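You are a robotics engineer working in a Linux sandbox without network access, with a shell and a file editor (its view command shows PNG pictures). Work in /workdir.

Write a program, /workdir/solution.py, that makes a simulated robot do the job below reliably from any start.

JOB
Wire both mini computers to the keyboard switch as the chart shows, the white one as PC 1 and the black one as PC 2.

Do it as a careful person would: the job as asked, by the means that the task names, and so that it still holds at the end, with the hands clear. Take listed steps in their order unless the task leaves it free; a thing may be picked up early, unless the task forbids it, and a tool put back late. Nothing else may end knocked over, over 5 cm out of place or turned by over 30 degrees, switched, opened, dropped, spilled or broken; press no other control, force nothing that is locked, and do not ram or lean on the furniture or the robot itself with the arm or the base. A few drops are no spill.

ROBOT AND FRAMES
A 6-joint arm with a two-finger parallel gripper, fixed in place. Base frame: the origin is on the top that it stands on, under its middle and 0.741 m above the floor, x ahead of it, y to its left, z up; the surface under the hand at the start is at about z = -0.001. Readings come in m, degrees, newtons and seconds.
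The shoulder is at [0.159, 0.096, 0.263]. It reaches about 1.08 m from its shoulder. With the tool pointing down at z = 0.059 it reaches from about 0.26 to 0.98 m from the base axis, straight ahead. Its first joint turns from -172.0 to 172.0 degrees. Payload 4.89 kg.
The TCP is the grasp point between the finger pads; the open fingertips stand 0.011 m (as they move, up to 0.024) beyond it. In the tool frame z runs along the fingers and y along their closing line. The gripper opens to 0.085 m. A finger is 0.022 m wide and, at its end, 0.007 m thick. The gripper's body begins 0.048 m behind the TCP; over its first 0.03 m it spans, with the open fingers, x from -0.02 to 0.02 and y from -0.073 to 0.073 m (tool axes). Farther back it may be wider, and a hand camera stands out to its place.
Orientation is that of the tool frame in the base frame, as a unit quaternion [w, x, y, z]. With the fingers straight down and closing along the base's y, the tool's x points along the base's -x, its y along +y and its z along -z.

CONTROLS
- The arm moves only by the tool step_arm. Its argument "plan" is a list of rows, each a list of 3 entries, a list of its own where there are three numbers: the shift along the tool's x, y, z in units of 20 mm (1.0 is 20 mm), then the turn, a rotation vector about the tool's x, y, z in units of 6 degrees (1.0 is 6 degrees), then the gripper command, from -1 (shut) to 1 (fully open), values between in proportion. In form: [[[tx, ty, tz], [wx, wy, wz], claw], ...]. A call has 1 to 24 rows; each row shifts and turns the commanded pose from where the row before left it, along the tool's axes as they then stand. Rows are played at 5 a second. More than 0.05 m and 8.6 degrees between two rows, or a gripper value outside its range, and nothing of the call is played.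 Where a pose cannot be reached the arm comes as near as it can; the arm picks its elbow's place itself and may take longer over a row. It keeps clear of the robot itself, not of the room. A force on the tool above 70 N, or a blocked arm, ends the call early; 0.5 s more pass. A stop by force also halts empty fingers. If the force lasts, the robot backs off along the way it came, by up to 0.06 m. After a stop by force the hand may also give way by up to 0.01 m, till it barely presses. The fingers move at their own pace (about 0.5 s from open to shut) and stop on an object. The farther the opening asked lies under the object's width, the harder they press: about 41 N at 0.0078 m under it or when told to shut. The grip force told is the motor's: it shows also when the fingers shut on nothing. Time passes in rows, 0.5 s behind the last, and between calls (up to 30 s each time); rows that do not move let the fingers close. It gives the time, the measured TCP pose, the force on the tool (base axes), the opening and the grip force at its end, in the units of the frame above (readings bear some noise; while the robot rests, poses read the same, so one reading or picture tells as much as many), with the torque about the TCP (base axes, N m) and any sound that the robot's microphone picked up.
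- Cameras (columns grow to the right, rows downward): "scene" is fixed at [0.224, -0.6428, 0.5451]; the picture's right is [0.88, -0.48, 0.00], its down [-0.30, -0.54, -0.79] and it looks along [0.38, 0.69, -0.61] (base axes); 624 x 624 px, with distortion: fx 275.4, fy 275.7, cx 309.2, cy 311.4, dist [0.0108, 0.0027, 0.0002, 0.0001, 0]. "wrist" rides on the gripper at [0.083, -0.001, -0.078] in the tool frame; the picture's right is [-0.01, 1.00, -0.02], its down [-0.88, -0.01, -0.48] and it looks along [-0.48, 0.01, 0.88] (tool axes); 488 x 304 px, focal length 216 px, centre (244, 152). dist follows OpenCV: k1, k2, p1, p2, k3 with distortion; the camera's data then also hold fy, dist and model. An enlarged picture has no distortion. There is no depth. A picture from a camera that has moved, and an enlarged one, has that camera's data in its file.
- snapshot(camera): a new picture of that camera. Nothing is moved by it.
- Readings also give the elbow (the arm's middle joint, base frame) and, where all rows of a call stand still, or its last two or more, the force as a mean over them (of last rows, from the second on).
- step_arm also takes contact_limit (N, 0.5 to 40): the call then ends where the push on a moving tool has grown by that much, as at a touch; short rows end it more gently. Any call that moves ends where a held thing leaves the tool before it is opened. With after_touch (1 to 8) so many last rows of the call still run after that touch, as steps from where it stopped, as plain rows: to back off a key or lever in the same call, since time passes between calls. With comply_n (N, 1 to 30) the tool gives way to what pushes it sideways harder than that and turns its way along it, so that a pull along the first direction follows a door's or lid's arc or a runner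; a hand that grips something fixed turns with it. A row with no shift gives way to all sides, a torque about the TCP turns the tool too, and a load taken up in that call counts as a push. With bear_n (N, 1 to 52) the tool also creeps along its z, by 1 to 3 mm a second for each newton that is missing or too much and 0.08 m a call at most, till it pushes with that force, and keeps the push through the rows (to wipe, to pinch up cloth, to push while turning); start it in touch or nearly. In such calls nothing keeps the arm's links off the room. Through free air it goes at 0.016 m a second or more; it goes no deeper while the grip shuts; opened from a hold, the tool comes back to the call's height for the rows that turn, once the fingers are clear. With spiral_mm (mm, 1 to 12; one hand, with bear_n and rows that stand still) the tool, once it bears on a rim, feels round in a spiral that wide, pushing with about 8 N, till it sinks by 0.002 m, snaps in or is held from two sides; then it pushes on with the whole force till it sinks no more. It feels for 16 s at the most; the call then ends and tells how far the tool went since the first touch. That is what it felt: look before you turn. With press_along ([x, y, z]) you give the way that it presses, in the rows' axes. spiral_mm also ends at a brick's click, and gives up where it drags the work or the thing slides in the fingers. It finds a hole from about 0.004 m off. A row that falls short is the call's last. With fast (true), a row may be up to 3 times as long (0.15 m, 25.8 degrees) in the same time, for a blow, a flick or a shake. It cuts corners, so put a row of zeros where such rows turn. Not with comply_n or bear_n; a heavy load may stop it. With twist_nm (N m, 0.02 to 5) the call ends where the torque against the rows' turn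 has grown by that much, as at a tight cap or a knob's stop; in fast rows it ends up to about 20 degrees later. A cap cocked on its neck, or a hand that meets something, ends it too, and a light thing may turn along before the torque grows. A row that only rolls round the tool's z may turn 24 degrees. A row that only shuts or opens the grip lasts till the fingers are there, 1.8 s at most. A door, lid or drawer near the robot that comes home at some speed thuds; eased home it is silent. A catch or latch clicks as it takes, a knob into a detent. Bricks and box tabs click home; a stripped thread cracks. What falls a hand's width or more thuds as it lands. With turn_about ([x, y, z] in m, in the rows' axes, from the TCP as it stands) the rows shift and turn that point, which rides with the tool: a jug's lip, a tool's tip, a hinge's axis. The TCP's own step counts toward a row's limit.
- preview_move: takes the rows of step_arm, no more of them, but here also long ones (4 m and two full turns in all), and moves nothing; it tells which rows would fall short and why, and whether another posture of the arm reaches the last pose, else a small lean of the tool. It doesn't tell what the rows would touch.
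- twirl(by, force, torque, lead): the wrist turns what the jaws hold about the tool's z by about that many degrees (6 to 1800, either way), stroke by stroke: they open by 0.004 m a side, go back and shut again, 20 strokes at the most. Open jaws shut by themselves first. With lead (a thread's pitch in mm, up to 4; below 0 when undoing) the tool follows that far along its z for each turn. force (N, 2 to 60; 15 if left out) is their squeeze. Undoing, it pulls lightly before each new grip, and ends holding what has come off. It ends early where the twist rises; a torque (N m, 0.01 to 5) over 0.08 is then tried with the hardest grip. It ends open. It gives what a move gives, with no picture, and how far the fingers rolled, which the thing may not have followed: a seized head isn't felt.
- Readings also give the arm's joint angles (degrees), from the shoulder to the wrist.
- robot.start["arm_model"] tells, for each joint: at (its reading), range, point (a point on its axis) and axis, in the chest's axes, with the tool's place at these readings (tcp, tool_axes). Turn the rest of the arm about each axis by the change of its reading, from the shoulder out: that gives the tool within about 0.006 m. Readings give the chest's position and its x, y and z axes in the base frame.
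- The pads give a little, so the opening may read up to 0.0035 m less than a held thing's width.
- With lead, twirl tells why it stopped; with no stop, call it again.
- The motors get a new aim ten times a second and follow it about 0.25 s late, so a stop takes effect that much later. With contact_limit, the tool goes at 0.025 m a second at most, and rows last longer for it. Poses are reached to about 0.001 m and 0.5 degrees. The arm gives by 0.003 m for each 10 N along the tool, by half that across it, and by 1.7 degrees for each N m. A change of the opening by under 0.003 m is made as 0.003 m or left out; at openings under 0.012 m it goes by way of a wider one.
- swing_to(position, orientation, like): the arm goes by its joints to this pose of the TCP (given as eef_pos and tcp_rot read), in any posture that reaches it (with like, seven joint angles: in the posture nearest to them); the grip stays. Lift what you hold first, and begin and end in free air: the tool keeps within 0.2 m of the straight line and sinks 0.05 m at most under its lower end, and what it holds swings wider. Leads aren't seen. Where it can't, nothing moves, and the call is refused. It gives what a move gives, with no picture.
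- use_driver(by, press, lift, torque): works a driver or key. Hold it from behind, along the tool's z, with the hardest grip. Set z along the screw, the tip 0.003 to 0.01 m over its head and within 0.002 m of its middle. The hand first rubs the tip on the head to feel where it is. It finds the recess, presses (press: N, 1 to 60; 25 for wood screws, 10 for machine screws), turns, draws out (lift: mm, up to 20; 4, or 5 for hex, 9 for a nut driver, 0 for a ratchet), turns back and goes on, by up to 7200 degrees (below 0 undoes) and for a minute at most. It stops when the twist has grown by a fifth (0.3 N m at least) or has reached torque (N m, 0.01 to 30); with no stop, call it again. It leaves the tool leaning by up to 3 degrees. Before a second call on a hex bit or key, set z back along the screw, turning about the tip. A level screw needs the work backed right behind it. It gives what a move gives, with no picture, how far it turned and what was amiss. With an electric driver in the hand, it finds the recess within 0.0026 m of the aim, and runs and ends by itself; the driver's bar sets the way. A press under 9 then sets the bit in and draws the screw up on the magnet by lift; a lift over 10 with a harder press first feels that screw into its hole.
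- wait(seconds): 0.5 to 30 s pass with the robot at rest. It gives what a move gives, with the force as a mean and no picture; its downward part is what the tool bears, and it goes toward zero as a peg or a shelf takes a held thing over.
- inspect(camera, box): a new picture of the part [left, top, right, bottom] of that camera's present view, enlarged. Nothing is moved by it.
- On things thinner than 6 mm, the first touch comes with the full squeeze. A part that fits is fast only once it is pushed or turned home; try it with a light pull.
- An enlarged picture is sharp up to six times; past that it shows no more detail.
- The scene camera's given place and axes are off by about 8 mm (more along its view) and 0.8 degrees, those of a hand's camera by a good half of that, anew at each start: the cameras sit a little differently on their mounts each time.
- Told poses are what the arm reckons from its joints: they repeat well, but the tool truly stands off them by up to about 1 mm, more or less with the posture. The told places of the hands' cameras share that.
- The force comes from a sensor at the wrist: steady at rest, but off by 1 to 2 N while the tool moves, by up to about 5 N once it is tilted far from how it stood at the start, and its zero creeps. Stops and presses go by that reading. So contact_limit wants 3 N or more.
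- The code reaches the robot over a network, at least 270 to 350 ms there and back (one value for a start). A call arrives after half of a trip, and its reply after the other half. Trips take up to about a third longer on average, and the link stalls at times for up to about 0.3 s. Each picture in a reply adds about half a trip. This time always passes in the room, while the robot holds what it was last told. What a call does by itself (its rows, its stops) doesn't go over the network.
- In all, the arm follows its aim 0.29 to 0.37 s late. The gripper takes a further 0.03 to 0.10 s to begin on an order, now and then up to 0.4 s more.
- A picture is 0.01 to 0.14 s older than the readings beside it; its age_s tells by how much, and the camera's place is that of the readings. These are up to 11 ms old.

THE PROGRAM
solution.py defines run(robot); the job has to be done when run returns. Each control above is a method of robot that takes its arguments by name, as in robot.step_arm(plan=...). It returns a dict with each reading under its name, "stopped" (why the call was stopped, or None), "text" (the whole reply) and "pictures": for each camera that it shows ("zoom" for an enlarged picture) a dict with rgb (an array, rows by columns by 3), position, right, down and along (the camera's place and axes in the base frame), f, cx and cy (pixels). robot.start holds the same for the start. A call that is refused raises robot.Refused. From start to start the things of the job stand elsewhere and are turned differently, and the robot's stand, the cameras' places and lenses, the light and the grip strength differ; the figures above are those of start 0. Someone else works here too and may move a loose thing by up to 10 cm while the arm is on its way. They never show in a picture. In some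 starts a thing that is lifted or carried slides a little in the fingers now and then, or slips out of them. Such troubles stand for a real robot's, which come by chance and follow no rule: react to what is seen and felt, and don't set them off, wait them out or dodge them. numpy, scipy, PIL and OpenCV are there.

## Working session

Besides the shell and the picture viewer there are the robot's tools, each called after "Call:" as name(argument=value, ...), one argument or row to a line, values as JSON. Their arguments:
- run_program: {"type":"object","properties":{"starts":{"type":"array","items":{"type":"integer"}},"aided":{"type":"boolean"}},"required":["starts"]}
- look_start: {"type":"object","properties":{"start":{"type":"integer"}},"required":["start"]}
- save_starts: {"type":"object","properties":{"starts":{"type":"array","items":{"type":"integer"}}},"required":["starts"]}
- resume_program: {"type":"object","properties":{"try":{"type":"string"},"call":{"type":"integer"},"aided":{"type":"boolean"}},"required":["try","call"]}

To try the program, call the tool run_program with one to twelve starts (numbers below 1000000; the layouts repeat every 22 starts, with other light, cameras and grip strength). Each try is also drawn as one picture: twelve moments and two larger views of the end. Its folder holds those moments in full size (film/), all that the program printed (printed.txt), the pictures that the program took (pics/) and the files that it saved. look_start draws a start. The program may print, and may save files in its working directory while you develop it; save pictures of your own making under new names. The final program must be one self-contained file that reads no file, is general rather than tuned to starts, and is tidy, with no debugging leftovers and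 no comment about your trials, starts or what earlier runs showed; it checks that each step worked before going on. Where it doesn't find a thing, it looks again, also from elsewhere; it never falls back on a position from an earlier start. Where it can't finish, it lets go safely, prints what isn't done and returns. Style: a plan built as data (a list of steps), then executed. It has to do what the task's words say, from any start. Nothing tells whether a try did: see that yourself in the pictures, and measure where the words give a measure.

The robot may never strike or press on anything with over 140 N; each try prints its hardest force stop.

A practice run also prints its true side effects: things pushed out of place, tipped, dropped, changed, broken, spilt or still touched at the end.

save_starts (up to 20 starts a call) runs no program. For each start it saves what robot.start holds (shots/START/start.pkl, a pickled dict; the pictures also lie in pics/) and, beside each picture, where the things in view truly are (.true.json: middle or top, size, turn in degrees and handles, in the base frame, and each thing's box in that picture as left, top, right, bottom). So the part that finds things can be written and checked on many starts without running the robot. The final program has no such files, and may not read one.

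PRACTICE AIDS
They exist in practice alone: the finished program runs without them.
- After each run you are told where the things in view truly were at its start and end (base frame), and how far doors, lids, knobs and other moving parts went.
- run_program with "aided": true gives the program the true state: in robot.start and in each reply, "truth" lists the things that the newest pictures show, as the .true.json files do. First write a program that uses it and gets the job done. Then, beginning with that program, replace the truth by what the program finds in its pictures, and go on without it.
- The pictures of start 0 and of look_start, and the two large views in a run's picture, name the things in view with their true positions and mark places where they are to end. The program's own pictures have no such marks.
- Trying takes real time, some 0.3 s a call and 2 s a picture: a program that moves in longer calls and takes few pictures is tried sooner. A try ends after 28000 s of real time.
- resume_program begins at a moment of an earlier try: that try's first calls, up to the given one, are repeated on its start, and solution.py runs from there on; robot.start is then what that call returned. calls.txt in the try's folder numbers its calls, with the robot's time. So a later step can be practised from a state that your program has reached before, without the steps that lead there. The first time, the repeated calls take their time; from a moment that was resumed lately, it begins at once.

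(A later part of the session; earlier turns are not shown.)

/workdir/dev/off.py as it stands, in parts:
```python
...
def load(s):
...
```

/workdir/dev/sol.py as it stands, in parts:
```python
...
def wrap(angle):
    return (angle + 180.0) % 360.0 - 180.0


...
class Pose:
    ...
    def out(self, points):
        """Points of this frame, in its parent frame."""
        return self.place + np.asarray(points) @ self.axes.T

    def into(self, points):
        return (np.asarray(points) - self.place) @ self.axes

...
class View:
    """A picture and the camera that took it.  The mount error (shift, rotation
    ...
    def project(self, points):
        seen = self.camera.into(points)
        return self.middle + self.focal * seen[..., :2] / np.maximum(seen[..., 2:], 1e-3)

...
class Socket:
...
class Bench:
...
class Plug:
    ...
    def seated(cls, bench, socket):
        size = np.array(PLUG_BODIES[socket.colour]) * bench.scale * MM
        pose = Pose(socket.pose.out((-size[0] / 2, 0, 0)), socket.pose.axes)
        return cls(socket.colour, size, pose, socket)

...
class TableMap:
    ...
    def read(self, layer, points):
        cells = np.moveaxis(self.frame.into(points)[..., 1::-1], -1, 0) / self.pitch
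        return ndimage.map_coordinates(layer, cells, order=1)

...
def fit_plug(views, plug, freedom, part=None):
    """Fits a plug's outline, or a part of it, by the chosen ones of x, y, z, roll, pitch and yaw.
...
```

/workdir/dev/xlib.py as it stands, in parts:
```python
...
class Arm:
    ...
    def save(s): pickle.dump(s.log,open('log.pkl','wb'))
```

Call:
run_program(
  starts=[3,102,103,104,105,106,107,108,110,122,123,131],
)

```text
start 3: the program ran to its end; ended at 805 s after 418 calls; force stops 0; side effects: none; picture: runs/045_start3/film.png
truly, at the start (base frame, m): red video lead middle [0.277, 0.302, -0.005]; red video plug middle [0.184, 0.2, -0.002], turned 126.0 degrees; red video plug middle [0.15, 0.342, -0.002], turned 88.0 degrees; blue usb lead middle [0.298, 0.452, -0.005]; blue usb plug middle [0.18, 0.396, -0.003], turned 94.0 degrees; blue usb plug middle [0.185, 0.501, -0.003], turned 97.0 degrees; red video lead middle [0.219, 0.686, -0.005]; red video plug middle [0.16, 0.592, -0.002], turned 133.0 degrees; red video plug middle [0.11, 0.617, -0.002], turned 130.0 degrees; blue usb lead middle [0.159, 0.872, -0.005]; blue usb plug middle [0.13, 0.738, -0.003], turned 161.0 degrees; blue usb plug middle [0.067, 0.807, -0.003], turned 163.0 degrees; wiring chart middle [-0.155, 0.468, 0.129], turned 93.0 degrees
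truly, at the end (base frame, m): red video lead middle [0.196, 0.329, 0.01]; red video plug middle [0.087, 0.234, 0.029], turned 91.0 degrees; red video plug middle [0.084, 0.418, 0.029], turned 91.0 degrees; blue usb lead middle [0.194, 0.368, 0.012]; blue usb plug middle [0.085, 0.279, 0.029], turned 91.0 degrees; blue usb plug middle [0.082, 0.461, 0.029], turned 91.0 degrees; red video lead middle [0.19, 0.616, 0.01]; red video plug middle [0.082, 0.522, 0.029], turned 96.0 degrees; red video plug middle [0.076, 0.703, 0.029], turned 91.0 degrees; blue usb lead middle [0.188, 0.654, 0.012]; blue usb plug middle [0.079, 0.564, 0.029], turned 91.0 degrees; blue usb plug middle [0.074, 0.748, 0.03], turned 92.0 degrees; wiring chart middle [-0.155, 0.468, 0.129], turned 93.0 degrees
Done: all eight plugs are home.

start 102: the program ran to its end; ended at 799 s after 416 calls; force stops 0; side effects: none; picture: runs/045_start102/film.png
truly, at the start (base frame, m): red video lead middle [0.251, 0.246, -0.002]; red video plug middle [0.168, 0.18, 0.001], turned 132.0 degrees; red video plug middle [0.128, 0.213, 0.001], turned 125.0 degrees; blue usb lead middle [0.296, 0.39, -0.001]; blue usb plug middle [0.217, 0.351, 0.0], turned 69.0 degrees; blue usb plug middle [0.15, 0.415, 0.0], turned 78.0 degrees; red video lead middle [0.24, 0.448, -0.002]; red video plug middle [0.12, 0.479, 0.001], turned 59.0 degrees; red video plug middle [0.158, 0.541, 0.001], turned 59.0 degrees; blue usb lead middle [0.359, 0.581, -0.003]; blue usb plug middle [0.254, 0.578, 0.0], turned 60.0 degrees; blue usb plug middle [0.246, 0.67, 0.0], turned 67.0 degrees
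truly, at the end (base frame, m): red video lead middle [0.202, 0.327, 0.014]; red video plug middle [0.098, 0.233, 0.034], turned 95.0 degrees; red video plug middle [0.085, 0.415, 0.034], turned 94.0 degrees; blue usb lead middle [0.197, 0.38, 0.014]; blue usb plug middle [0.093, 0.28, 0.034], turned 94.0 degrees; blue usb plug middle [0.079, 0.46, 0.034], turned 94.0 degrees; red video lead middle [0.18, 0.622, 0.016]; red video plug middle [0.075, 0.522, 0.034], turned 94.0 degrees; red video plug middle [0.061, 0.702, 0.034], turned 94.0 degrees; blue usb lead middle [0.176, 0.664, 0.014]; blue usb plug middle [0.071, 0.566, 0.034], turned 95.0 degrees; blue usb plug middle [0.057, 0.748, 0.034], turned 93.0 degrees; wiring chart middle [-0.172, 0.453, 0.134], turned 95.0 degrees
Done: all eight plugs are home.

start 103: the program ran to its end; ended at 790 s after 430 calls; force stops 0; side effects: none; picture: runs/045_start103/film.png
truly, at the start (base frame, m): red video lead middle [0.473, 0.169, -0.007]; red video plug middle [0.355, 0.227, -0.004], turned 41.0 degrees; red video plug middle [0.411, 0.249, -0.004], turned 47.0 degrees; blue usb lead middle [0.357, 0.367, -0.007]; blue usb plug middle [0.236, 0.293, -0.005], turned 98.0 degrees; blue usb plug middle [0.247, 0.448, -0.005], turned 69.0 degrees; red video lead middle [0.45, 0.517, -0.007]; red video plug middle [0.318, 0.503, -0.004], turned 75.0 degrees; red video plug middle [0.372, 0.535, -0.004], turned 145.0 degrees; blue usb lead middle [0.413, 0.651, -0.007]; blue usb plug middle [0.296, 0.665, -0.005], turned 53.0 degrees; blue usb plug middle [0.313, 0.728, -0.005], turned 70.0 degrees; wiring chart middle [-0.012, 0.421, 0.123], turned 88.0 degrees
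truly, at the end (base frame, m): red video lead middle [0.322, 0.299, 0.008]; red video plug middle [0.206, 0.205, 0.027], turned 87.0 degrees; red video plug middle [0.218, 0.388, 0.028], turned 86.0 degrees; blue usb lead middle [0.325, 0.339, 0.009]; blue usb plug middle [0.207, 0.251, 0.028], turned 87.0 degrees; blue usb plug middle [0.22, 0.432, 0.028], turned 86.0 degrees; red video lead middle [0.34, 0.568, 0.008]; red video plug middle [0.225, 0.493, 0.028], turned 86.0 degrees; red video plug middle [0.236, 0.674, 0.028], turned 86.0 degrees; blue usb lead middle [0.344, 0.624, 0.01]; blue usb plug middle [0.226, 0.536, 0.028], turned 86.0 degrees; blue usb plug middle [0.238, 0.72, 0.028], turned 86.0 degrees
Done: all eight plugs are home.

start 104: the program ran to its end; ended at 714 s after 391 calls; force stops 0; side effects: none; picture: runs/045_start104/film.png
truly, at the start (base frame, m): red video lead middle [0.271, 0.153, -0.003]; red video plug middle [0.153, 0.218, 0.001], turned 67.0 degrees; red video plug middle [0.217, 0.239, 0.001], turned 53.0 degrees; blue usb lead middle [0.255, 0.31, -0.003]; blue usb plug middle [0.115, 0.326, 0.0], turned 65.0 degrees; blue usb plug middle [0.172, 0.344, 0.0], turned 92.0 degrees; red video lead middle [0.251, 0.633, -0.003]; red video plug middle [0.218, 0.542, 0.001], turned 110.0 degrees; red video plug middle [0.106, 0.593, 0.001], turned 96.0 degrees; blue usb lead middle [0.284, 0.647, 0.0]; blue usb plug middle [0.151, 0.672, 0.0], turned 76.0 degrees; blue usb plug middle [0.211, 0.718, 0.0], turned 37.0 degrees; wiring chart middle [-0.123, 0.575, 0.13], turned 95.0 degrees
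truly, at the end (base frame, m): red video lead middle [0.234, 0.325, 0.013]; red video plug middle [0.13, 0.23, 0.033], turned 94.0 degrees; red video plug middle [0.118, 0.413, 0.033], turned 93.0 degrees; blue usb lead middle [0.229, 0.383, 0.014]; blue usb plug middle [0.125, 0.275, 0.033], turned 94.0 degrees; blue usb plug middle [0.114, 0.457, 0.033], turned 94.0 degrees; red video lead middle [0.215, 0.616, 0.013]; red video plug middle [0.111, 0.517, 0.033], turned 94.0 degrees; red video plug middle [0.099, 0.699, 0.033], turned 94.0 degrees; blue usb lead middle [0.211, 0.668, 0.014]; blue usb plug middle [0.108, 0.56, 0.033], turned 94.0 degrees; blue usb plug middle [0.096, 0.744, 0.033], turned 93.0 degrees; wiring chart middle [-0.123, 0.575, 0.13], turned 95.0 degrees
Done: all eight plugs are home.

start 105: the program ran to its end; ended at 787 s after 401 calls; force stops 0; side effects: none; picture: runs/045_start105/film.png
truly, at the start (base frame, m): red video lead middle [0.274, 0.157, 0.002]; red video plug middle [0.127, 0.14, 0.005], turned 88.0 degrees; red video plug middle [0.194, 0.207, 0.005], turned 102.0 degrees; blue usb lead middle [0.291, 0.361, 0.002]; blue usb plug middle [0.162, 0.31, 0.004], turned 93.0 degrees; blue usb plug middle [0.184, 0.409, 0.004], turned 100.0 degrees; red video lead middle [0.315, 0.604, 0.002]; red video plug middle [0.223, 0.515, 0.005], turned 136.0 degrees; red video plug middle [0.191, 0.61, 0.005], turned 110.0 degrees; blue usb lead middle [0.28, 0.683, 0.002]; blue usb plug middle [0.162, 0.64, 0.004], turned 112.0 degrees; blue usb plug middle [0.167, 0.685, 0.004], turned 100.0 degrees
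truly, at the end (base frame, m): blue usb lead middle [0.267, 0.355, 0.018]; blue usb plug middle [0.156, 0.447, 0.038], turned 90.0 degrees; red video lead middle [0.269, 0.593, 0.018]; red video plug middle [0.157, 0.509, 0.038], turned 90.0 degrees; red video plug middle [0.158, 0.69, 0.038], turned 90.0 degrees; blue usb lead middle [0.268, 0.645, 0.019]; blue usb plug middle [0.156, 0.553, 0.038], turned 90.0 degrees; blue usb plug middle [0.157, 0.736, 0.038], turned 90.0 degrees
Done: all eight plugs are home.

start 106: the program ran to its end; ended at 877 s after 446 calls; force stops 0; side effects: none; picture: runs/045_start106/film.png
truly, at the start (base frame, m): red video lead middle [0.21, 0.134, -0.001]; red video plug middle [0.137, 0.221, 0.003], turned 17.0 degrees; red video plug middle [0.178, 0.253, 0.003], turned 9.0 degrees; blue usb lead middle [0.327, 0.372, 0.0]; blue usb plug middle [0.205, 0.377, 0.002], turned 68.0 degrees; blue usb plug middle [0.242, 0.468, 0.002], turned 30.0 degrees; red video lead middle [0.261, 0.521, -0.001]; red video plug middle [0.124, 0.507, 0.003], turned 84.0 degrees; red video plug middle [0.169, 0.588, 0.003], turned 84.0 degrees; blue usb lead middle [0.236, 0.806, -0.001]; blue usb plug middle [0.185, 0.677, 0.002], turned 149.0 degrees; blue usb plug middle [0.148, 0.746, 0.002], turned 152.0 degrees; wiring chart middle [-0.129, 0.537, 0.133], turned 92.0 degrees
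truly, at the end (base frame, m): red video lead middle [0.229, 0.337, 0.015]; red video plug middle [0.124, 0.236, 0.034], turned 94.0 degrees; red video plug middle [0.113, 0.42, 0.034], turned 94.0 degrees; blue usb lead middle [0.223, 0.39, 0.016]; blue usb plug middle [0.121, 0.28, 0.034], turned 94.0 degrees; blue usb plug middle [0.109, 0.463, 0.034], turned 94.0 degrees; red video lead middle [0.211, 0.619, 0.016]; red video plug middle [0.106, 0.522, 0.034], turned 94.0 degrees; red video plug middle [0.094, 0.704, 0.034], turned 94.0 degrees; blue usb lead middle [0.207, 0.667, 0.016]; blue usb plug middle [0.104, 0.565, 0.034], turned 94.0 degrees; blue usb plug middle [0.09, 0.749, 0.034], turned 93.0 degrees; wiring chart middle [-0.129, 0.537, 0.133], turned 92.0 degrees
the video socket of PC 2: the plug slid in the fingers
Done: all eight plugs are home.

start 107: the program ran to its end; ended at 779 s after 402 calls; force stops 0; side effects: none; picture: runs/045_start107/film.png
truly, at the start (base frame, m): red video lead middle [0.433, 0.064, -0.004]; red video plug middle [0.335, 0.135, 0.0], turned 28.0 degrees; red video plug middle [0.368, 0.161, 0.0], turned 57.0 degrees; blue usb lead middle [0.575, 0.146, -0.004]; blue usb plug middle [0.46, 0.184, -0.001], turned 69.0 degrees; blue usb plug middle [0.529, 0.274, -0.001], turned 30.0 degrees; red video lead middle [0.577, 0.35, -0.004]; red video plug middle [0.434, 0.346, 0.0], turned 80.0 degrees; red video plug middle [0.491, 0.383, 0.0], turned 104.0 degrees; blue usb lead middle [0.763, 0.481, -0.004]; blue usb plug middle [0.641, 0.475, -0.001], turned 75.0 degrees; blue usb plug middle [0.653, 0.521, -0.001], turned 97.0 degrees
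truly, at the end (base frame, m): red video lead middle [0.375, 0.137, 0.013]; red video plug middle [0.23, 0.141, 0.034], turned 49.0 degrees; red video plug middle [0.349, 0.278, 0.034], turned 49.0 degrees; blue usb lead middle [0.404, 0.171, 0.014]; blue usb plug middle [0.261, 0.178, 0.034], turned 49.0 degrees; blue usb plug middle [0.378, 0.313, 0.033], turned 49.0 degrees; red video lead middle [0.564, 0.356, 0.013]; red video plug middle [0.42, 0.361, 0.034], turned 49.0 degrees; red video plug middle [0.537, 0.497, 0.034], turned 49.0 degrees; blue usb lead middle [0.591, 0.39, 0.015]; blue usb plug middle [0.449, 0.396, 0.034], turned 49.0 degrees; blue usb plug middle [0.567, 0.534, 0.034], turned 49.0 degrees
Done: all eight plugs are home.

start 108: the program ran to its end; ended at 795 s after 421 calls; force stops 0; side effects: none; picture: runs/045_start108/film.png
truly, at the start (base frame, m): red video lead middle [0.329, 0.246, -0.007]; red video plug middle [0.219, 0.255, -0.004], turned 85.0 degrees; red video plug middle [0.211, 0.279, -0.004], turned 82.0 degrees; blue usb lead middle [0.287, 0.434, -0.007]; blue usb plug middle [0.26, 0.327, -0.005], turned 129.0 degrees; blue usb plug middle [0.138, 0.394, -0.005], turned 110.0 degrees; red video lead middle [0.296, 0.612, -0.006]; red video plug middle [0.169, 0.543, -0.004], turned 112.0 degrees; red video plug middle [0.193, 0.651, -0.004], turned 100.0 degrees; blue usb lead middle [0.212, 0.659, -0.007]; blue usb plug middle [0.102, 0.661, -0.005], turned 65.0 degrees; blue usb plug middle [0.094, 0.706, -0.005], turned 77.0 degrees
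truly, at the end (base frame, m): red video lead middle [0.22, 0.331, 0.009]; red video plug middle [0.116, 0.232, 0.028], turned 95.0 degrees; red video plug middle [0.102, 0.415, 0.028], turned 94.0 degrees; blue usb lead middle [0.216, 0.378, 0.009]; blue usb plug middle [0.111, 0.278, 0.028], turned 95.0 degrees; blue usb plug middle [0.098, 0.459, 0.028], turned 94.0 degrees; red video lead middle [0.199, 0.617, 0.01]; red video plug middle [0.094, 0.52, 0.028], turned 94.0 degrees; red video plug middle [0.08, 0.701, 0.028], turned 94.0 degrees; blue usb lead middle [0.194, 0.662, 0.009]; blue usb plug middle [0.09, 0.563, 0.028], turned 94.0 degrees; blue usb plug middle [0.076, 0.746, 0.028], turned 94.0 degrees; wiring chart middle [-0.144, 0.571, 0.119], turned 96.0 degrees
Done: all eight plugs are home.

start 110: the program ran to its end; ended at 822 s after 437 calls; force stops 0; side effects: none; picture: runs/045_start110/film.png
truly, at the start (base frame, m): red video lead middle [0.207, -0.297, 0.001]; red video plug middle [0.273, -0.165, 0.005], turned -42.0 degrees; red video plug middle [0.3, -0.269, 0.005], turned -14.0 degrees; blue usb lead middle [0.373, -0.242, 0.001]; blue usb plug middle [0.328, -0.122, 0.004], turned 10.0 degrees; blue usb plug middle [0.418, -0.127, 0.004], turned -16.0 degrees; red video lead middle [0.541, -0.248, 0.003]; red video plug middle [0.505, -0.127, 0.005], turned -12.0 degrees; red video plug middle [0.59, -0.138, 0.005], turned 3.0 degrees; blue usb lead middle [0.639, -0.323, 0.001]; blue usb plug middle [0.584, -0.196, 0.004], turned 11.0 degrees; blue usb plug middle [0.731, -0.222, 0.004], turned -25.0 degrees; wiring chart middle [0.471, 0.137, 0.13], turned -3.0 degrees
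truly, at the end (base frame, m): red video lead middle [0.284, -0.214, 0.018]; red video plug middle [0.206, -0.098, 0.036], turned -3.0 degrees; red video plug middle [0.39, -0.109, 0.036], turned -3.0 degrees; blue usb lead middle [0.34, -0.216, 0.017]; blue usb plug middle [0.251, -0.1, 0.036], turned -3.0 degrees; blue usb plug middle [0.433, -0.111, 0.036], turned -3.0 degrees; red video lead middle [0.583, -0.23, 0.019]; red video plug middle [0.493, -0.115, 0.036], turned -3.0 degrees; red video plug middle [0.675, -0.125, 0.036], turned -3.0 degrees; blue usb lead middle [0.617, -0.232, 0.018]; blue usb plug middle [0.536, -0.117, 0.036], turned -3.0 degrees; blue usb plug middle [0.72, -0.127, 0.036], turned -3.0 degrees; wiring chart middle [0.471, 0.137, 0.13], turned -3.0 degrees
Done: all eight plugs are home.

start 122: the program ran to its end; ended at 801 s after 416 calls; force stops 0; side effects: none; picture: runs/045_start122/film.png
truly, at the start (base frame, m): red video lead middle [0.362, 0.227, 0.0]; red video plug middle [0.209, 0.202, 0.003], turned 95.0 degrees; red video plug middle [0.297, 0.314, 0.003], turned 87.0 degrees; blue usb lead middle [0.322, 0.403, 0.0]; blue usb plug middle [0.222, 0.35, 0.002], turned 90.0 degrees; blue usb plug middle [0.19, 0.41, 0.002], turned 105.0 degrees; red video lead middle [0.393, 0.508, 0.001]; red video plug middle [0.313, 0.405, 0.004], turned 130.0 degrees; red video plug middle [0.258, 0.517, 0.003], turned 112.0 degrees; blue usb lead middle [0.372, 0.765, 0.0]; blue usb plug middle [0.286, 0.702, 0.002], turned 103.0 degrees; blue usb plug middle [0.255, 0.712, 0.002], turned 127.0 degrees; wiring chart middle [-0.067, 0.434, 0.128], turned 83.0 degrees
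truly, at the end (base frame, m): red video lead middle [0.285, 0.291, 0.017]; red video plug middle [0.169, 0.214, 0.037], turned 87.0 degrees; red video plug middle [0.179, 0.395, 0.038], turned 87.0 degrees; blue usb lead middle [0.288, 0.347, 0.018]; blue usb plug middle [0.17, 0.262, 0.037], turned 87.0 degrees; blue usb plug middle [0.18, 0.441, 0.037], turned 87.0 degrees; red video lead middle [0.301, 0.585, 0.017]; red video plug middle [0.185, 0.504, 0.037], turned 87.0 degrees; red video plug middle [0.194, 0.683, 0.037], turned 87.0 degrees; blue usb lead middle [0.303, 0.636, 0.017]; blue usb plug middle [0.186, 0.55, 0.037], turned 87.0 degrees; blue usb plug middle [0.195, 0.731, 0.037], turned 87.0 degrees
Done: all eight plugs are home.

start 123: the program ran to its end; ended at 937 s after 477 calls; force stops 0; side effects: none; picture: runs/045_start123/film.png
truly, at the start (base frame, m): red video lead middle [0.343, 0.198, -0.001]; red video plug middle [0.207, 0.18, 0.002], turned 88.0 degrees; red video plug middle [0.245, 0.246, 0.002], turned 90.0 degrees; blue usb lead middle [0.355, 0.276, 0.001]; blue usb plug middle [0.221, 0.289, 0.002], turned 74.0 degrees; blue usb plug middle [0.285, 0.379, 0.002], turned 50.0 degrees; red video lead middle [0.369, 0.431, -0.001]; red video plug middle [0.257, 0.429, 0.002], turned 96.0 degrees; red video plug middle [0.248, 0.453, 0.002], turned 85.0 degrees; blue usb lead middle [0.31, 0.54, -0.001]; blue usb plug middle [0.212, 0.602, 0.002], turned 10.0 degrees; blue usb plug middle [0.271, 0.666, 0.002], turned 39.0 degrees
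truly, at the end (base frame, m): red video lead middle [0.286, 0.266, 0.017]; red video plug middle [0.168, 0.185, 0.036], turned 86.0 degrees; red video plug middle [0.18, 0.366, 0.036], turned 86.0 degrees; blue usb lead middle [0.288, 0.318, 0.016]; blue usb plug middle [0.17, 0.232, 0.036], turned 86.0 degrees; blue usb plug middle [0.182, 0.411, 0.036], turned 86.0 degrees; red video lead middle [0.305, 0.554, 0.016]; red video plug middle [0.187, 0.475, 0.036], turned 86.0 degrees; red video plug middle [0.199, 0.654, 0.036], turned 86.0 degrees; blue usb lead middle [0.307, 0.608, 0.016]; blue usb plug middle [0.189, 0.52, 0.036], turned 86.0 degrees; blue usb plug middle [0.202, 0.701, 0.036], turned 86.0 degrees; wiring chart middle [-0.068, 0.46, 0.135], turned 86.0 degrees
the video socket of the black computer: the plug slid in the fingers
Done: all eight plugs are home.

start 131: the program ran to its end; ended at 1267 s after 637 calls; force stops 0; side effects: none; picture: runs/045_start131/film.png
truly, at the start (base frame, m): red video lead middle [0.207, -0.328, -0.003]; red video plug middle [0.196, -0.246, 0.0], turned -53.0 degrees; red video plug middle [0.255, -0.195, 0.0], turned -17.0 degrees; blue usb lead middle [0.438, -0.276, 0.002]; blue usb plug middle [0.327, -0.186, -0.001], turned 44.0 degrees; blue usb plug middle [0.434, -0.184, 0.002], turned 16.0 degrees; red video lead middle [0.509, -0.277, -0.002]; red video plug middle [0.472, -0.16, 0.001], turned 1.0 degrees; red video plug middle [0.544, -0.159, 0.0], turned 0.0 degrees; blue usb lead middle [0.591, -0.291, -0.001]; blue usb plug middle [0.647, -0.195, -0.001], turned -59.0 degrees; blue usb plug middle [0.71, -0.231, -0.001], turned -50.0 degrees; wiring chart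 middle [0.389, 0.154, 0.119], turned -7.0 degrees
truly, at the end (base frame, m): red video lead middle [0.28, -0.181, 0.012]; red video plug middle [0.181, -0.071, 0.032], turned 1.0 degrees; red video plug middle [0.365, -0.07, 0.032], turned 0.0 degrees; blue usb lead middle [0.332, -0.171, 0.013]; blue usb plug middle [0.226, -0.069, 0.032], turned 1.0 degrees; blue usb plug middle [0.408, -0.069, 0.032], turned 0.0 degrees; red video lead middle [0.557, -0.179, 0.013]; red video plug middle [0.469, -0.069, 0.032], turned 1.0 degrees; red video plug middle [0.651, -0.067, 0.032], turned 0.0 degrees; blue usb lead middle [0.607, -0.178, 0.014]; blue usb plug middle [0.512, -0.068, 0.032], turned 1.0 degrees; blue usb plug middle [0.696, -0.066, 0.032], turned 0.0 degrees; wiring chart middle [0.389, 0.154, 0.119], turned -7.0 degrees
the USB socket of PC 1: the plug could not be brought into the open
Done: all eight plugs are home.
```

```bash
cd /workdir/runs; md5sum ../solution.py 045_start131/solution.py; python3 - <<'E'
import glob,numpy as np
from PIL import Image,ImageDraw
rows=[]
for s in (3,102,103,104,105,106,107,108,110,122,123,131):
    fs=sorted(glob.glob(f'045_start{s}/pics/*_zoom.png'))[-8:]
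    ims=[Image.open(f).convert('RGB').resize((176,110)) for f in fs]
    r=Image.fromarray(np.hstack(ims)); ImageDraw.Draw(r).text((2,2),str(s),fill=(255,255,0)); rows.append(np.array(r))
Image.fromarray(np.vstack(rows)).save('/tmp/ends45.png')
fs=sorted(glob.glob('045_start3/pics/*_zoom.png'))[-8:]
Image.fromarray(np.hstack([Image.open(fs[i]).convert('RGB').resize((640,400)) for i in (2,4)])).save('/tmp/s3.png')
E
```

```text
9b68fd22e67be84164bd4a872ccaea97  ../solution.py
9b68fd22e67be84164bd4a872ccaea97  045_start131/solution.py
```

View /tmp/ends45.png

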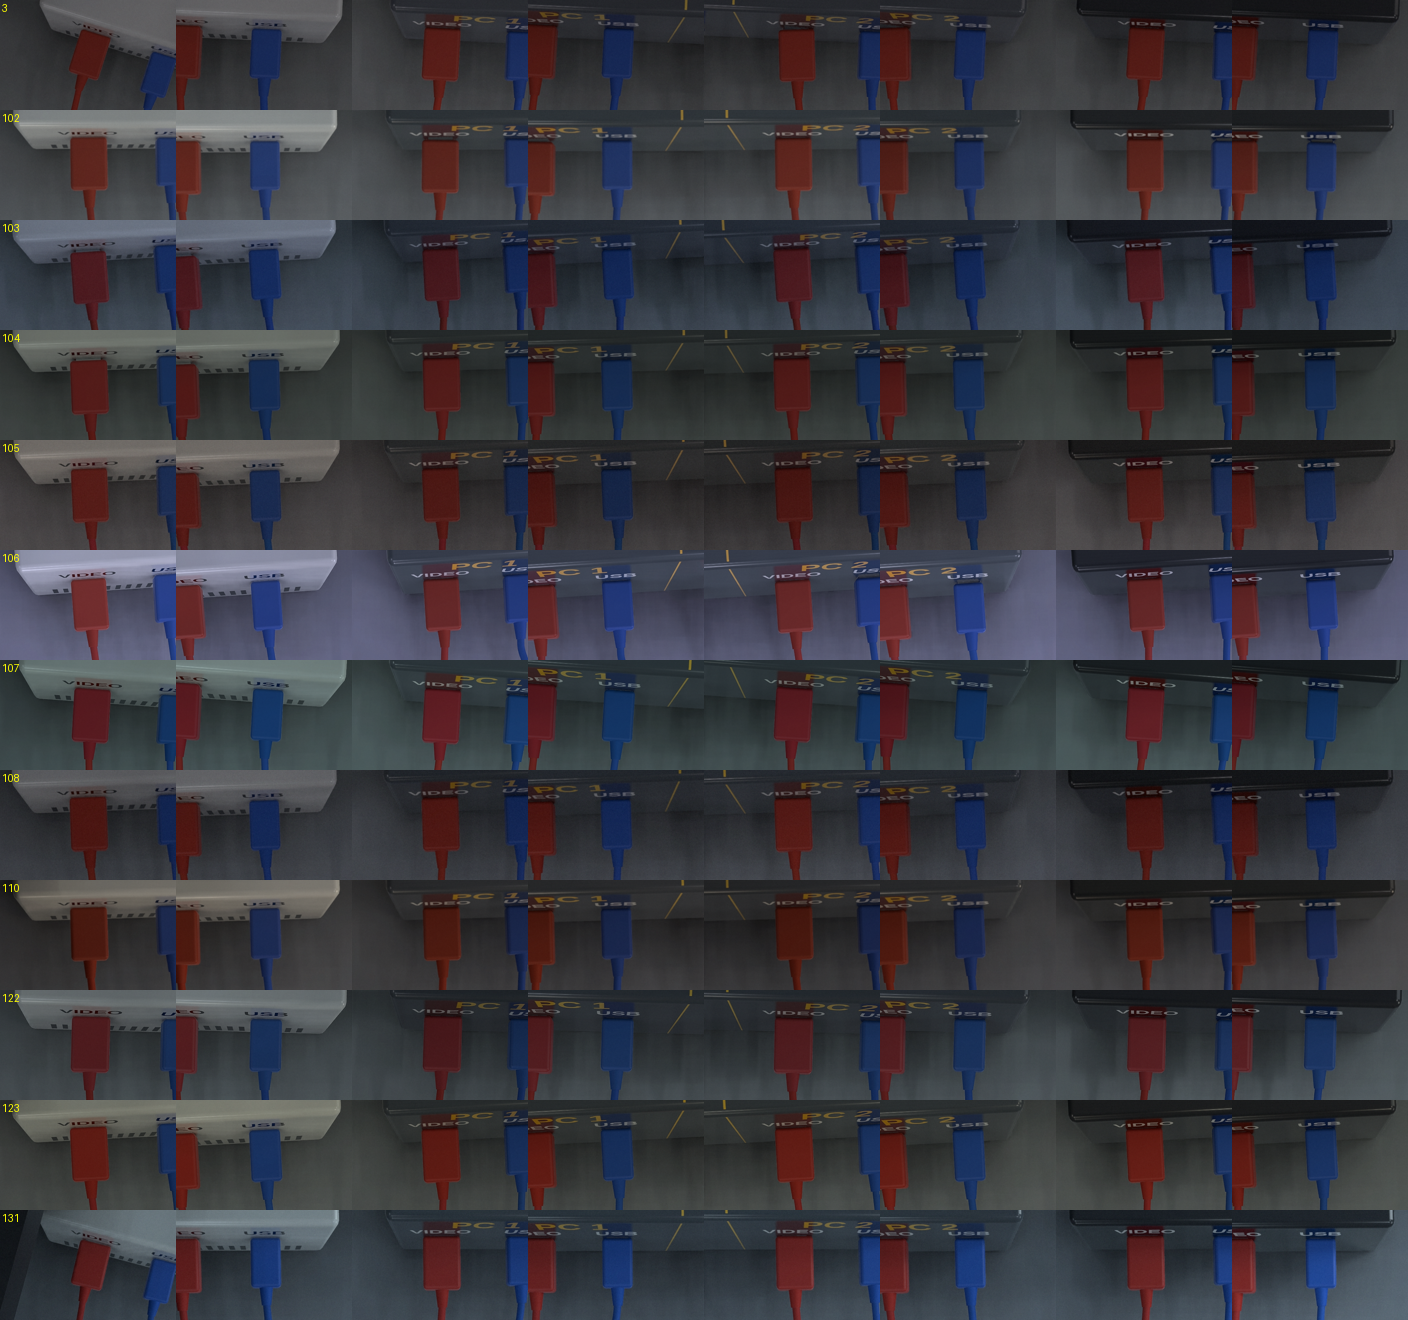

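View /tmp/s3.png

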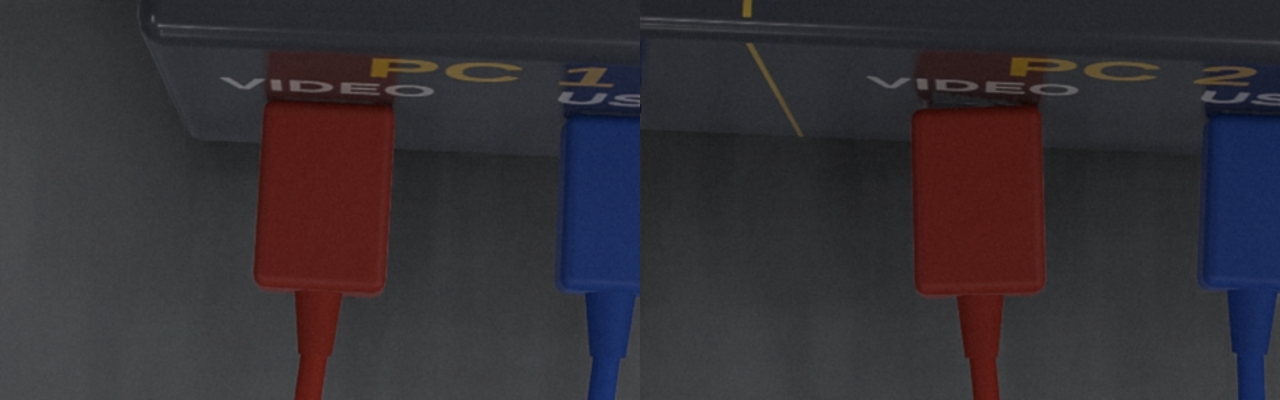

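```bash
cd /workdir/dev; cat res.py; cat > skew.py <<'E'
import glob,json,pickle,numpy as np
from PIL import Image
import sol
from sol import *
p,ax,sc,mid,socks,me=pickle.load(open('../runs/044_start3/bench.pkl','rb'))
b=Bench(Pose(p,ax),sc,mid,[Socket(x,y,Pose(u,v)) for x,y,u,v in socks])
for f in sorted(glob.glob('../runs/045_start3/pics/*_zoom.png')):
    j=json.load(open(f[:-3]+'json')); j['rgb']=np.array(Image.open(f).convert('RGB')); v=View(j,me)
    for i,s in enumerate(b.sockets):
        pl=Plug.seated(b,s)
        if np.abs(v.project(pl.pose.place)/v.size-.5).max()<.06 and v.focal>600 and int(f.split('/')[-1][:3])>70:
            pose,share=fit_plug([v],pl,(0,1,5),but_the_front)
            print(f[-12:],i,np.round(pl.pose.into(pose.place)*1000,2)[:2],round(wrap(pose.heading-pl.pose.heading),1),round(share,2))
E
python3 skew.py; echo; cat ../runs/0{30,34,41,44}_start*/out.txt | grep " gap " | sed -E 's/.*gap \[ *([-0-9.]+) +([-0-9.]+) *\].*/\1 \2/' | python3 -c "
import sys,numpy as np
a=np.array([l.split() for l in sys.stdin],float); print(len(a)); print(np.percentile(-a[:,0],[0,1,10,50,90,97,99,100])); print(np.percentile(abs(a[:,1]),[50,90,97,99,100])); print(a[(a[:,0]<-.6)|(abs(a[:,1])>.7)].tolist())"
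```

```text
"""res.py RUN CALL 'seated' 'code' -> ../solution.py for resume_program"""
from off import *
import base64
run,call,seated,code=sys.argv[1],int(sys.argv[2]),eval(sys.argv[3]),sys.argv[4]
d='/workdir/runs/%s/'%run
lg=pickle.load(open(d+'log.pkl','rb')); st=dict(lg[0][2]); w=dict(st['pictures']['wrist']); w['rgb']=None; st['pictures']={'wrist':w}
claw=next(k['plan'][-1][2] for n,k,o in lg[call::-1] if 'plan' in k)
blob=base64.b64encode(pickle.dumps((st,pickle.load(open(d+'bench.pkl','rb'))))).decode()
src=open('sol.py').read()+'''
def run(robot):
    import base64
    st,(place,axes,scale,mid,socks,me)=pickle.loads(base64.b64decode(%r))
    st['pictures']['wrist']['rgb']=np.zeros((304,488,3)); robot.start=st; robot.log[0]=('start',{},st)
    arm=Arm(robot); camera=HandCamera(robot,arm); camera.mount_error[:]=me
    b=Bench(Pose(place,axes),scale,mid,[Socket(a,c,Pose(p,x)) for a,c,p,x in socks]); arm.obstacles.update(b.obstacles()); dev_bench(b,camera)
    arm.rest(); arm.aim=arm.pose; arm.claw=%r
    w=Wiring(arm,camera,b); S=b.sockets
    for k in %r: w.layout.note_seated(S[k]); w.layout.home.add(S[k])
    %s
'''%(blob,claw,seated,code.replace('\n','\n    '))+open('shim.py').read().replace('LIMIT=2000','LIMIT=%d'%(max(o.get('time',0) for n,k,o in lg[:call+1])+900))
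open('../solution.py','w').write(src)
124_zoom.png 0 [ 0.58 -0.21] -0.0 0.9
167_zoom.png 1 [ 0.47 -0.2 ] -0.0 0.89
208_zoom.png 2 [-0.03 -0.25] -0.2 0.9
249_zoom.png 3 [0.25 0.11] -0.0 0.89
290_zoom.png 4 [-0.63 -0.02] 0.0 0.9
331_zoom.png 5 [0.19 0.32] -0.1 0.89
371_zoom.png 6 [0.71 0.13] -0.2 0.9
441_zoom.png 7 [ 0.98 -0.12] 0.2 0.89
444_zoom.png 0 [ 0.61 -0.36] 0.1 0.89
447_zoom.png 1 [ 0.68 -0.2 ] -0.1 0.89
450_zoom.png 2 [ 0.17 -0.22] -0.5 0.9
453_zoom.png 3 [ 0.18 -0.15] -0.0 0.89
456_zoom.png 4 [-0.46 -1.21] 4.2 0.9
459_zoom.png 5 [0.38 0.4 ] -0.0 0.89
462_zoom.png 6 [1.12 0.18] -0.5 0.9
466_zoom.png 7 [ 0.74 -0.11] 0.1 0.89

722
[-4.4 -1.2 -0.9 -0.5  0.1  0.6  1.   5.8]
[0.2   0.59  0.737 1.    3.8  ]
[[0.5, -0.8], [-0.3, -1.1], [0.3, -0.8], [-0.2, -0.8], [-0.0, -0.8], [-1.1, -0.3], [-0.7, -0.5], [-0.3, -0.9], [-0.1, -0.8], [-5.8, 1.8], [4.4, 3.5], [-0.0, 2.6], [-0.0, 1.3], [-0.4, -3.8], [-0.9, -0.3], [-1.0, -0.6], [0.5, -0.9], [-0.5, -1.0], [-0.9, -0.3], [-3.3, 0.1], [-2.3, 0.5], [-2.3, 0.2], [0.6, 0.8], [-0.7, 0.3], [-0.7, -0.3], [-1.0, -0.1], [-1.1, -0.2], [0.5, -0.8], [-1.0, 0.3], [-1.0, 1.3], [0.4, -0.8], [0.4, -0.8], [0.8, -0.8], [-0.7, -0.2], [-0.2, -1.0], [-0.1, -0.8], [-1.0, -0.0], [-0.9, 0.6], [-0.8, -0.3], [-0.8, -0.4], [-0.7, -0.3]]
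```

```bash
cd /workdir/dev; sed -n '/def push(/,/def release/p' p6_job.py; cat > gaps.py <<'E'
import glob,re,numpy as np
for f in sorted(glob.glob('../runs/0[34][014]_start*/out.txt')):
    if f[8:11] not in('030','034','041','044'): continue
    L=open(f).read().splitlines()
    g=[(i,float(re.search(r'gap \[ *([-0-9.]+)',l).group(1))) for i,l in enumerate(L) if ' gap [' in l]
    print(f[8:-8].ljust(13),' '.join('%4.1f'%-v for i,v in g[-8:]))
E
python3 gaps.py
```

```text
    def push(self, home, inward, gap):
        """Pushes straight toward a pose from a gap before it, giving way sideways: firmly once the
        plug has found the hole and until it snaps.  Then eases off; gives the gap that is left."""
        arm, straight, left, missing = self.arm, home, gap, PROBING_FORCE
        trace = ''  #DEV
        while missing > 1 and left > -0.003:
            gap -= np.clip(missing / STIFFNESS, 0.001, 0.004 if left > IN_MOUTH else 0.0025)
            goal = home.shifted(-inward * gap)
            if not arm.follow(arm.line(arm.aim, goal, 0.0012) + [goal] * 3):
                break
            force = arm.force - self.free_force
            pushing, left = -force @ inward, (home.place - arm.pose.place) @ inward
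            if left - gap - pushing / STIFFNESS > MOST_LAG:
                arm.barred.append(arm.pose)
                break
            tilt = turn_between(arm.pose.axes, straight.axes)
            give = home.place - straight.place + (force + pushing * inward) * GIVE_PER_NEWTON
            home = Pose(straight.place + np.clip(give, -MOST_GIVE, MOST_GIVE),
                        home.axes @ turn(tilt - np.clip(tilt, -HARMLESS_TILT, HARMLESS_TILT)))
            wanted = PROBING_FORCE if self.plug and left > IN_MOUTH else HOME_FORCE
            missing = (SNAPPED_FORCE if arm.snapped() else wanted) - pushing
            trace += ' %.1f/%.0f,%.0f,%.0f' % (left / MM, pushing, force @ np.cross(UP, inward), force[2]) + '*' * arm.snapped()  #DEV
        log('push' + trace)  #DEV
        arm.slide(Pose(home.place - inward * (left + 0.5 * MM), straight.axes), 0.003)
        return left

    def insert(self, socket):
        """Puts the held plug into a socket, feeling for the hole; tells whether it snapped."""
        arm, inward = self.arm, socket.pose.axes[:, 0]
        self.carry_to(socket)
        home = Plug.seated(self.bench, socket).pose @ self.hold
        left = gap = TONGUE + 0.002
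        for offset in AIM_OFFSETS:
            aim = home.shifted(socket.pose.axes @ (0, *offset) * MM)
            for before in (gap + 0.005, gap):
                self.move(aim.shifted(-inward * before), 0.007)
            self.tare()
            if abs(arm.opening - self.held_width) > 0.8 * MM:
                break
            left = self.push(aim, inward, gap)
            log('at', np.round(Plug.seated(self.bench, socket).pose.into((arm.pose @ self.hold.inverse()).place) / MM, 1))  #DEV
            if left < IN_MOUTH:
                break
        if not arm.snapped() and ((shift := self.look_in_hand()) is None or left - shift > ENTERED):
            self.move(arm.aim.shifted(-inward * 0.014), 0.002)
            self.move(home.shifted(socket.pose.axes @ STAGING))
            raise Failed("the plug did not go in")
        self.release(arm.opening + 0.009)
        return arm.snapped()

    def release(self, opening):
030_start10    0.2 -0.1  0.0 -0.5 -0.3 -0.4 -0.3 -0.5
030_start11   -1.0  0.7 -0.8 -0.7 -0.3  0.3 -0.4  0.3
030_start12   -0.3 -0.3  0.4 -0.6  0.1 -0.6 -0.4 -0.6
030_start13   -0.4 -0.5 -0.9 -0.7 -1.1 -0.9 -0.7 -0.8
030_start14   -0.3 -0.2 -0.4 -0.3 -0.4  0.2  0.1 -0.2
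030_start15   -0.7 -0.6 -0.4 -0.9 -0.5 -0.7 -0.8 -1.2
030_start16   -0.9 -0.9 -1.0 -0.8 -1.2 -0.9 -0.8 -0.8
030_start17   -0.8 -0.5 -1.3 -0.9 -1.2 -1.0 -1.0  0.5
030_start18   -0.4 -0.2 -0.3 -0.9 -0.9 -0.6 -0.6 -0.1
030_start19   -0.2 -0.3 -0.6 -0.7 -0.7 -0.9 -0.4 -0.7
030_start20   -0.5 -0.5 -0.8 -0.5 -0.7 -0.6 -0.2 -0.4
030_start21   -0.7 -0.4 -0.5 -0.7 -0.4 -0.0 -0.0  0.0
034_start109  -0.0  0.9 -0.6 -0.7 -0.8 -0.8 -1.2 -0.7
034_start65   -0.3 -0.7 -0.6 -0.9 -0.7 -0.7 -0.8 -0.6
034_start66   -0.7 -0.4  0.4 -0.4 -0.5 -0.8 -0.9  0.2
034_start68   -0.4 -0.4 -0.5 -0.5  0.5 -0.3 -0.8 -1.3
034_start69    0.5  0.1 -0.4 -0.8 -0.3 -0.6 -0.0 -0.6
034_start70   -0.8 -0.4 -0.7 -0.5 -0.7 -0.7 -0.6 -0.5
034_start71   -0.5 -0.4 -0.9 -0.9 -0.9 -0.7 -0.7 -0.6
034_start72    0.1 -0.3 -0.6 -0.6  0.7 -0.7 -0.4 -0.8
034_start73   -0.3 -0.1 -0.2 -0.1 -0.6 -0.5 -0.8 -0.3
034_start74   -0.6  0.5 -0.2  0.3 -0.4 -0.1 -0.6 -0.3
034_start87   -0.1 -0.3 -0.5 -0.4 -0.4 -0.6 -0.2 -0.3
034_start88   -0.7 -0.2 -0.2 -0.3  1.1 -0.3 -0.4 -0.3
041_start75   -0.5 -0.3 -0.4 -0.7 -0.5 -0.6 -0.4 -0.1
041_start76   -1.1 -0.9 -0.7 -0.9 -0.5 -0.8 -0.8 -0.8
041_start77   -0.2 -0.8  0.4 -0.5 -0.5 -0.4  0.0  1.0
041_start78   -0.9 -0.7 -0.7 -0.8 -0.1 -1.1 -1.0 -0.8
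041_start79    0.1 -0.0 -0.3 -0.2 -0.4 -0.8 -0.3 -0.4
041_start80   -1.1 -0.9 -0.7 -0.7 -1.0 -0.6 -0.9  0.5
041_start81   -0.1 -0.4 -0.6 -0.7  0.6  0.2 -0.5 -0.3
041_start82   -0.8 -0.7 -0.7 -0.7 -0.4 -0.5 -0.5 -0.6
041_start83   -0.6 -0.5 -0.2 -0.5 -0.8 -0.7 -0.7 -0.3
041_start84    0.6 -0.7 -0.0 -0.5 -0.4 -0.5 -0.8 -0.8
041_start85   -0.8 -0.4 -0.1  0.3 -0.6 -0.6 -0.4 -0.5
041_start86   -0.3 -0.4  0.1 -0.1 -0.3 -0.5 -0.9 -0.8
044_start109   0.2 -0.2 -0.4 -0.1 -0.4 -0.4 -0.6 -0.7
044_start29    0.2 -0.4  0.6 -0.3  0.1 -0.4 -0.8 -0.9
044_start3     0.6 -0.8 -0.1  0.9 -0.2 -0.4 -0.9 -0.9
044_start47   -0.3 -0.3 -0.7 -0.6 -0.6 -0.4 -0.6 -0.7
044_start78   -0.7 -1.0  0.7  0.4  0.5 -1.0 -0.3 -0.0
044_start82   -0.4 -0.3  0.2 -0.1  0.0 -0.0 -0.8 -0.6
044_start86   -0.2 -0.1 -0.2 -0.5 -0.6 -1.0 -0.6 -0.5
044_start95   -0.4 -0.3 -0.5 -0.5 -0.3 -0.5 -0.9 -0.8
```

```bash
cd /workdir/dev; cat > gaps2.py <<'E'
import glob,re,numpy as np
R=[]
for f in sorted(glob.glob('../runs/04[14]_start*/out.txt')):
    L=open(f).read().splitlines(); p=None
    for l in L:
        if '] push' in l: p=l
        elif '] at' in l: a=l.split('] at')[1]
        elif ' gap [' in l and p:
            R.append((-float(re.search(r'gap \[ *([-0-9.]+)',l).group(1)),f[8:-8],p.split('] push')[0]+']',' '.join(p.split()[-4:]),a)); p=None
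R.sort(reverse=True)
for r in R[:22]+R[60:68]+R[-8:]: print(*r)
E
python3 gaps2.py; grep -l " T\[" ../runs/*/out.txt | sed 's/.*runs.//;s/.out.txt//' | tr '\n' ' '
```

```text
1.0 044_start3 [167 310] 5.5/15,1,-2 1.0/12,1,-0* 0.8/12,0,-2* 0.7/15,1,0*  [-1.  -0.6  0.2]
1.0 041_start77 [197 391] 5.7/8,1,0 5.3/13,1,-0 1.0/11,1,1 0.7/14,2,2*  [-1.1 -0.1  0.3]
0.8 044_start78 [231 433] 6.4/7,0,-1 5.4/13,2,1 1.5/12,3,0 1.2/17,2,-3*  [-1.6 -0.  -0.3]
0.7 041_start81 [304 594] 5.4/14,1,-2 1.3/13,1,-3 0.8/15,1,-3 0.8/21,-1,-4*  [-1.1 -0.1 -0. ]
0.6 044_start3 [244 464] 4.5/11,-1,-3 4.4/17,2,-0 2.6/21,0,0 0.6/19,3,0*  [-0.8 -0.5  0.2]
0.6 044_start29 [317 598] 3.6/10,1,-2 0.8/12,2,1* 0.6/13,1,-2* 0.6/13,1,-2*  [-0.8 -0.4  0.2]
0.6 041_start80 [130 226] 3.6/10,-1,-0 0.4/11,0,-0* 0.3/11,-1,-0* 0.1/13,-0,-0*  [-0.3 -0.2  0.5]
0.6 041_start77 [386 766] 4.7/6,0,0 3.0/11,2,-3 2.4/17,2,-7 -0.3/17,1,-7*  [ 0.  -0.4 -2.5]
0.5 044_start29 [166 298] 5.6/6,1,-0 4.9/11,1,-2 1.8/12,-0,2 0.4/14,1,-2*  [-0.4 -0.1  0.6]
0.5 041_start85 [127 222] 7.2/2,0,0 5.5/10,1,-1 3.2/11,1,-1 -0.1/14,2,-2*  [ 0.2 -0.4  0.3]
0.4 044_start78 [194 362] 5.9/9,3,-1 4.2/11,4,2 0.7/13,2,1* 0.6/13,3,-1*  [-0.8  0.  -0. ]
0.4 041_start84 [393 770] 1.7/13,1,1 1.0/15,2,-2 0.9/20,1,0 0.6/25,5,-1*  [-0.8 -0.4 -0.1]
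0.3 044_start78 [423 807] 4.0/11,1,-1 0.4/12,2,-2* 0.3/10,1,-2* 0.2/16,2,-3*  [-0.5 -0.1 -0.2]
0.3 044_start29 [129 225] 3.9/11,0,1 0.8/12,1,1* 0.6/11,1,2* 0.5/14,0,1*  [-0.7 -0.3  0.1]
0.2 044_start78 [307 574] 2.8/9,-1,2 2.5/13,-2,-1 -0.1/12,-1,0* -0.2/16,-1,-2*  [-0.2  0.7  0.9]
0.1 044_start47 [128 233] 4.6/12,4,2 3.7/17,4,1 -0.7/12,1,1* -0.7/14,1,2*  [0.4 0.2 0.7]
0.1 044_start109 [142 266] 3.3/9,2,-2 1.6/10,2,-1 0.1/13,3,-0* -0.0/15,1,-1*  [-0.2  0.1 -0.7]
0.1 041_start85 [356 672] 4.2/12,2,-3 1.5/14,1,-3 1.4/16,-1,-4 -0.4/19,2,-4*  [-0.2 -0.4 -1.5]
0.1 041_start78 [391 749] 3.6/11,4,-1 0.1/13,2,1* -0.1/9,3,-1* -0.3/16,1,-2*  [0.1 0.2 0.3]
0.0 044_start82 [128 232] 4.4/6,-1,-1 2.2/7,1,2 -0.3/6,1,-1* -0.3/15,2,1*  [ 0.1 -0.5  0.2]
-0.0 044_start3 [206 388] 2.0/12,0,-2 1.8/15,-0,-2 1.5/24,1,-3 0.4/26,3,-1*  [-0.8 -0.1 -0.1]
-0.0 044_start3 [129 235] 6.2/12,-2,-2 2.7/11,-1,-2 2.5/16,-0,-2 0.3/17,-1,-1*  [-0.5 -0.5 -0.1]
-0.3 041_start79 [172 329] -0.2/5,1,1* -1.0/9,3,3* -1.1/12,1,0* -1.1/16,1,2*  [0.8 0.2 0.9]
-0.3 041_start75 [347 639] 1.7/5,-0,-0 -0.2/7,2,-0* -0.3/11,1,-1* -0.3/14,3,-2*  [0.1 0.2 0.2]
-0.3 041_start75 [245 444] 1.3/7,1,2 -0.4/9,2,-1* -0.4/12,1,-1* -0.4/14,2,1*  [ 0.2  0.2 -0. ]
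-0.4 044_start95 [243 431] 1.0/4,1,0 -0.9/5,1,-0* -1.0/12,2,2* -1.1/15,2,1*  [0.9 0.3 0.4]
-0.4 044_start95 [128 209] 3.7/4,3,-2 0.8/5,3,0* -0.5/6,3,-0* -0.7/15,3,-1*  [ 0.5  0.3 -0.2]
-0.4 044_start86 [387 779] -0.3/4,2,1* -1.2/10,1,-0* -1.2/12,2,2* -1.2/15,3,2*  [1.  0.2 0.7]
-0.4 044_start47 [246 470] 4.6/29,3,-0 2.7/31,2,-1 2.5/37,3,-1 -0.9/35,4,-1*  [ 0.6 -0.   0.2]
-0.4 044_start47 [206 390] 4.5/13,1,-3 3.0/16,3,-0 2.8/22,3,-1 -0.8/20,2,-2*  [ 0.4 -0.1  0. ]
-1.0 044_start78 [346 654] 3.6/15,1,1 -1.2/12,2,2* -1.3/12,0,-1* -1.3/14,1,1*  [1.2 0.1 0.2]
-1.0 041_start86 [135 254] 0.1/4,2,2* -1.3/7,2,1* -1.5/12,1,0* -1.5/15,2,2*  [1.  0.7 0.8]
-1.0 041_start84 [129 222] 3.5/9,0,-1 0.4/9,-0,-1 -1.3/11,-0,-1* -1.3/13,-0,-1*  [ 1.1 -0.1 -0.2]
-1.0 041_start78 [353 674] 4.1/10,-1,-1 0.8/12,-1,-2 0.7/14,-1,-2 -1.1/19,2,-0*  [ 0.7 -0.   0.1]
-1.0 041_start76 [168 299] 1.9/10,-1,-2 -0.5/11,-1,2* -0.5/12,0,-1* -0.5/15,2,2*  [ 0.3  0.4 -0. ]
-1.1 044_start3 [382 758] 5.3/7,1,0 3.7/10,-1,1 3.5/15,-1,1 -0.4/14,-1,1*  [ 0.6 -0.1  0.3]
-1.1 041_start80 [359 680] 4.4/10,2,-1 1.7/12,1,1 1.6/14,3,1 -1.3/18,2,-0*  [ 0.8 -0.2 -0. ]
-1.1 041_start80 [207 381] 3.8/10,-1,-1 1.1/9,0,1 -0.8/10,-1,1* -0.8/13,1,1*  [ 0.8 -0.1 -0.1]
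012_start1 014_start0 014_start1 014_start8 015_start0 015_start1 015_start2 015_start8 016_start1 016_start3 016_start4 016_start5 016_start6 016_start7 016_start8 016_start9 026_start0 026_start2 026_start3 026_start4 026_start5 026_start6 026_start7 026_start9 028_start22 028_start24 028_start25 028_start26 028_start27 028_start28 028_start30 028_start31 029_start26 029_start29 029_start30 029_start44 029_start46 029_start47 029_start48 029_start49 029_start50 029_start51 029_start53 031_start12 031_start16 031_start21 031_start22 031_start26 031_start43 036_start109 037_start109 038_start109 039_start109 040_start109 042_start83 
```

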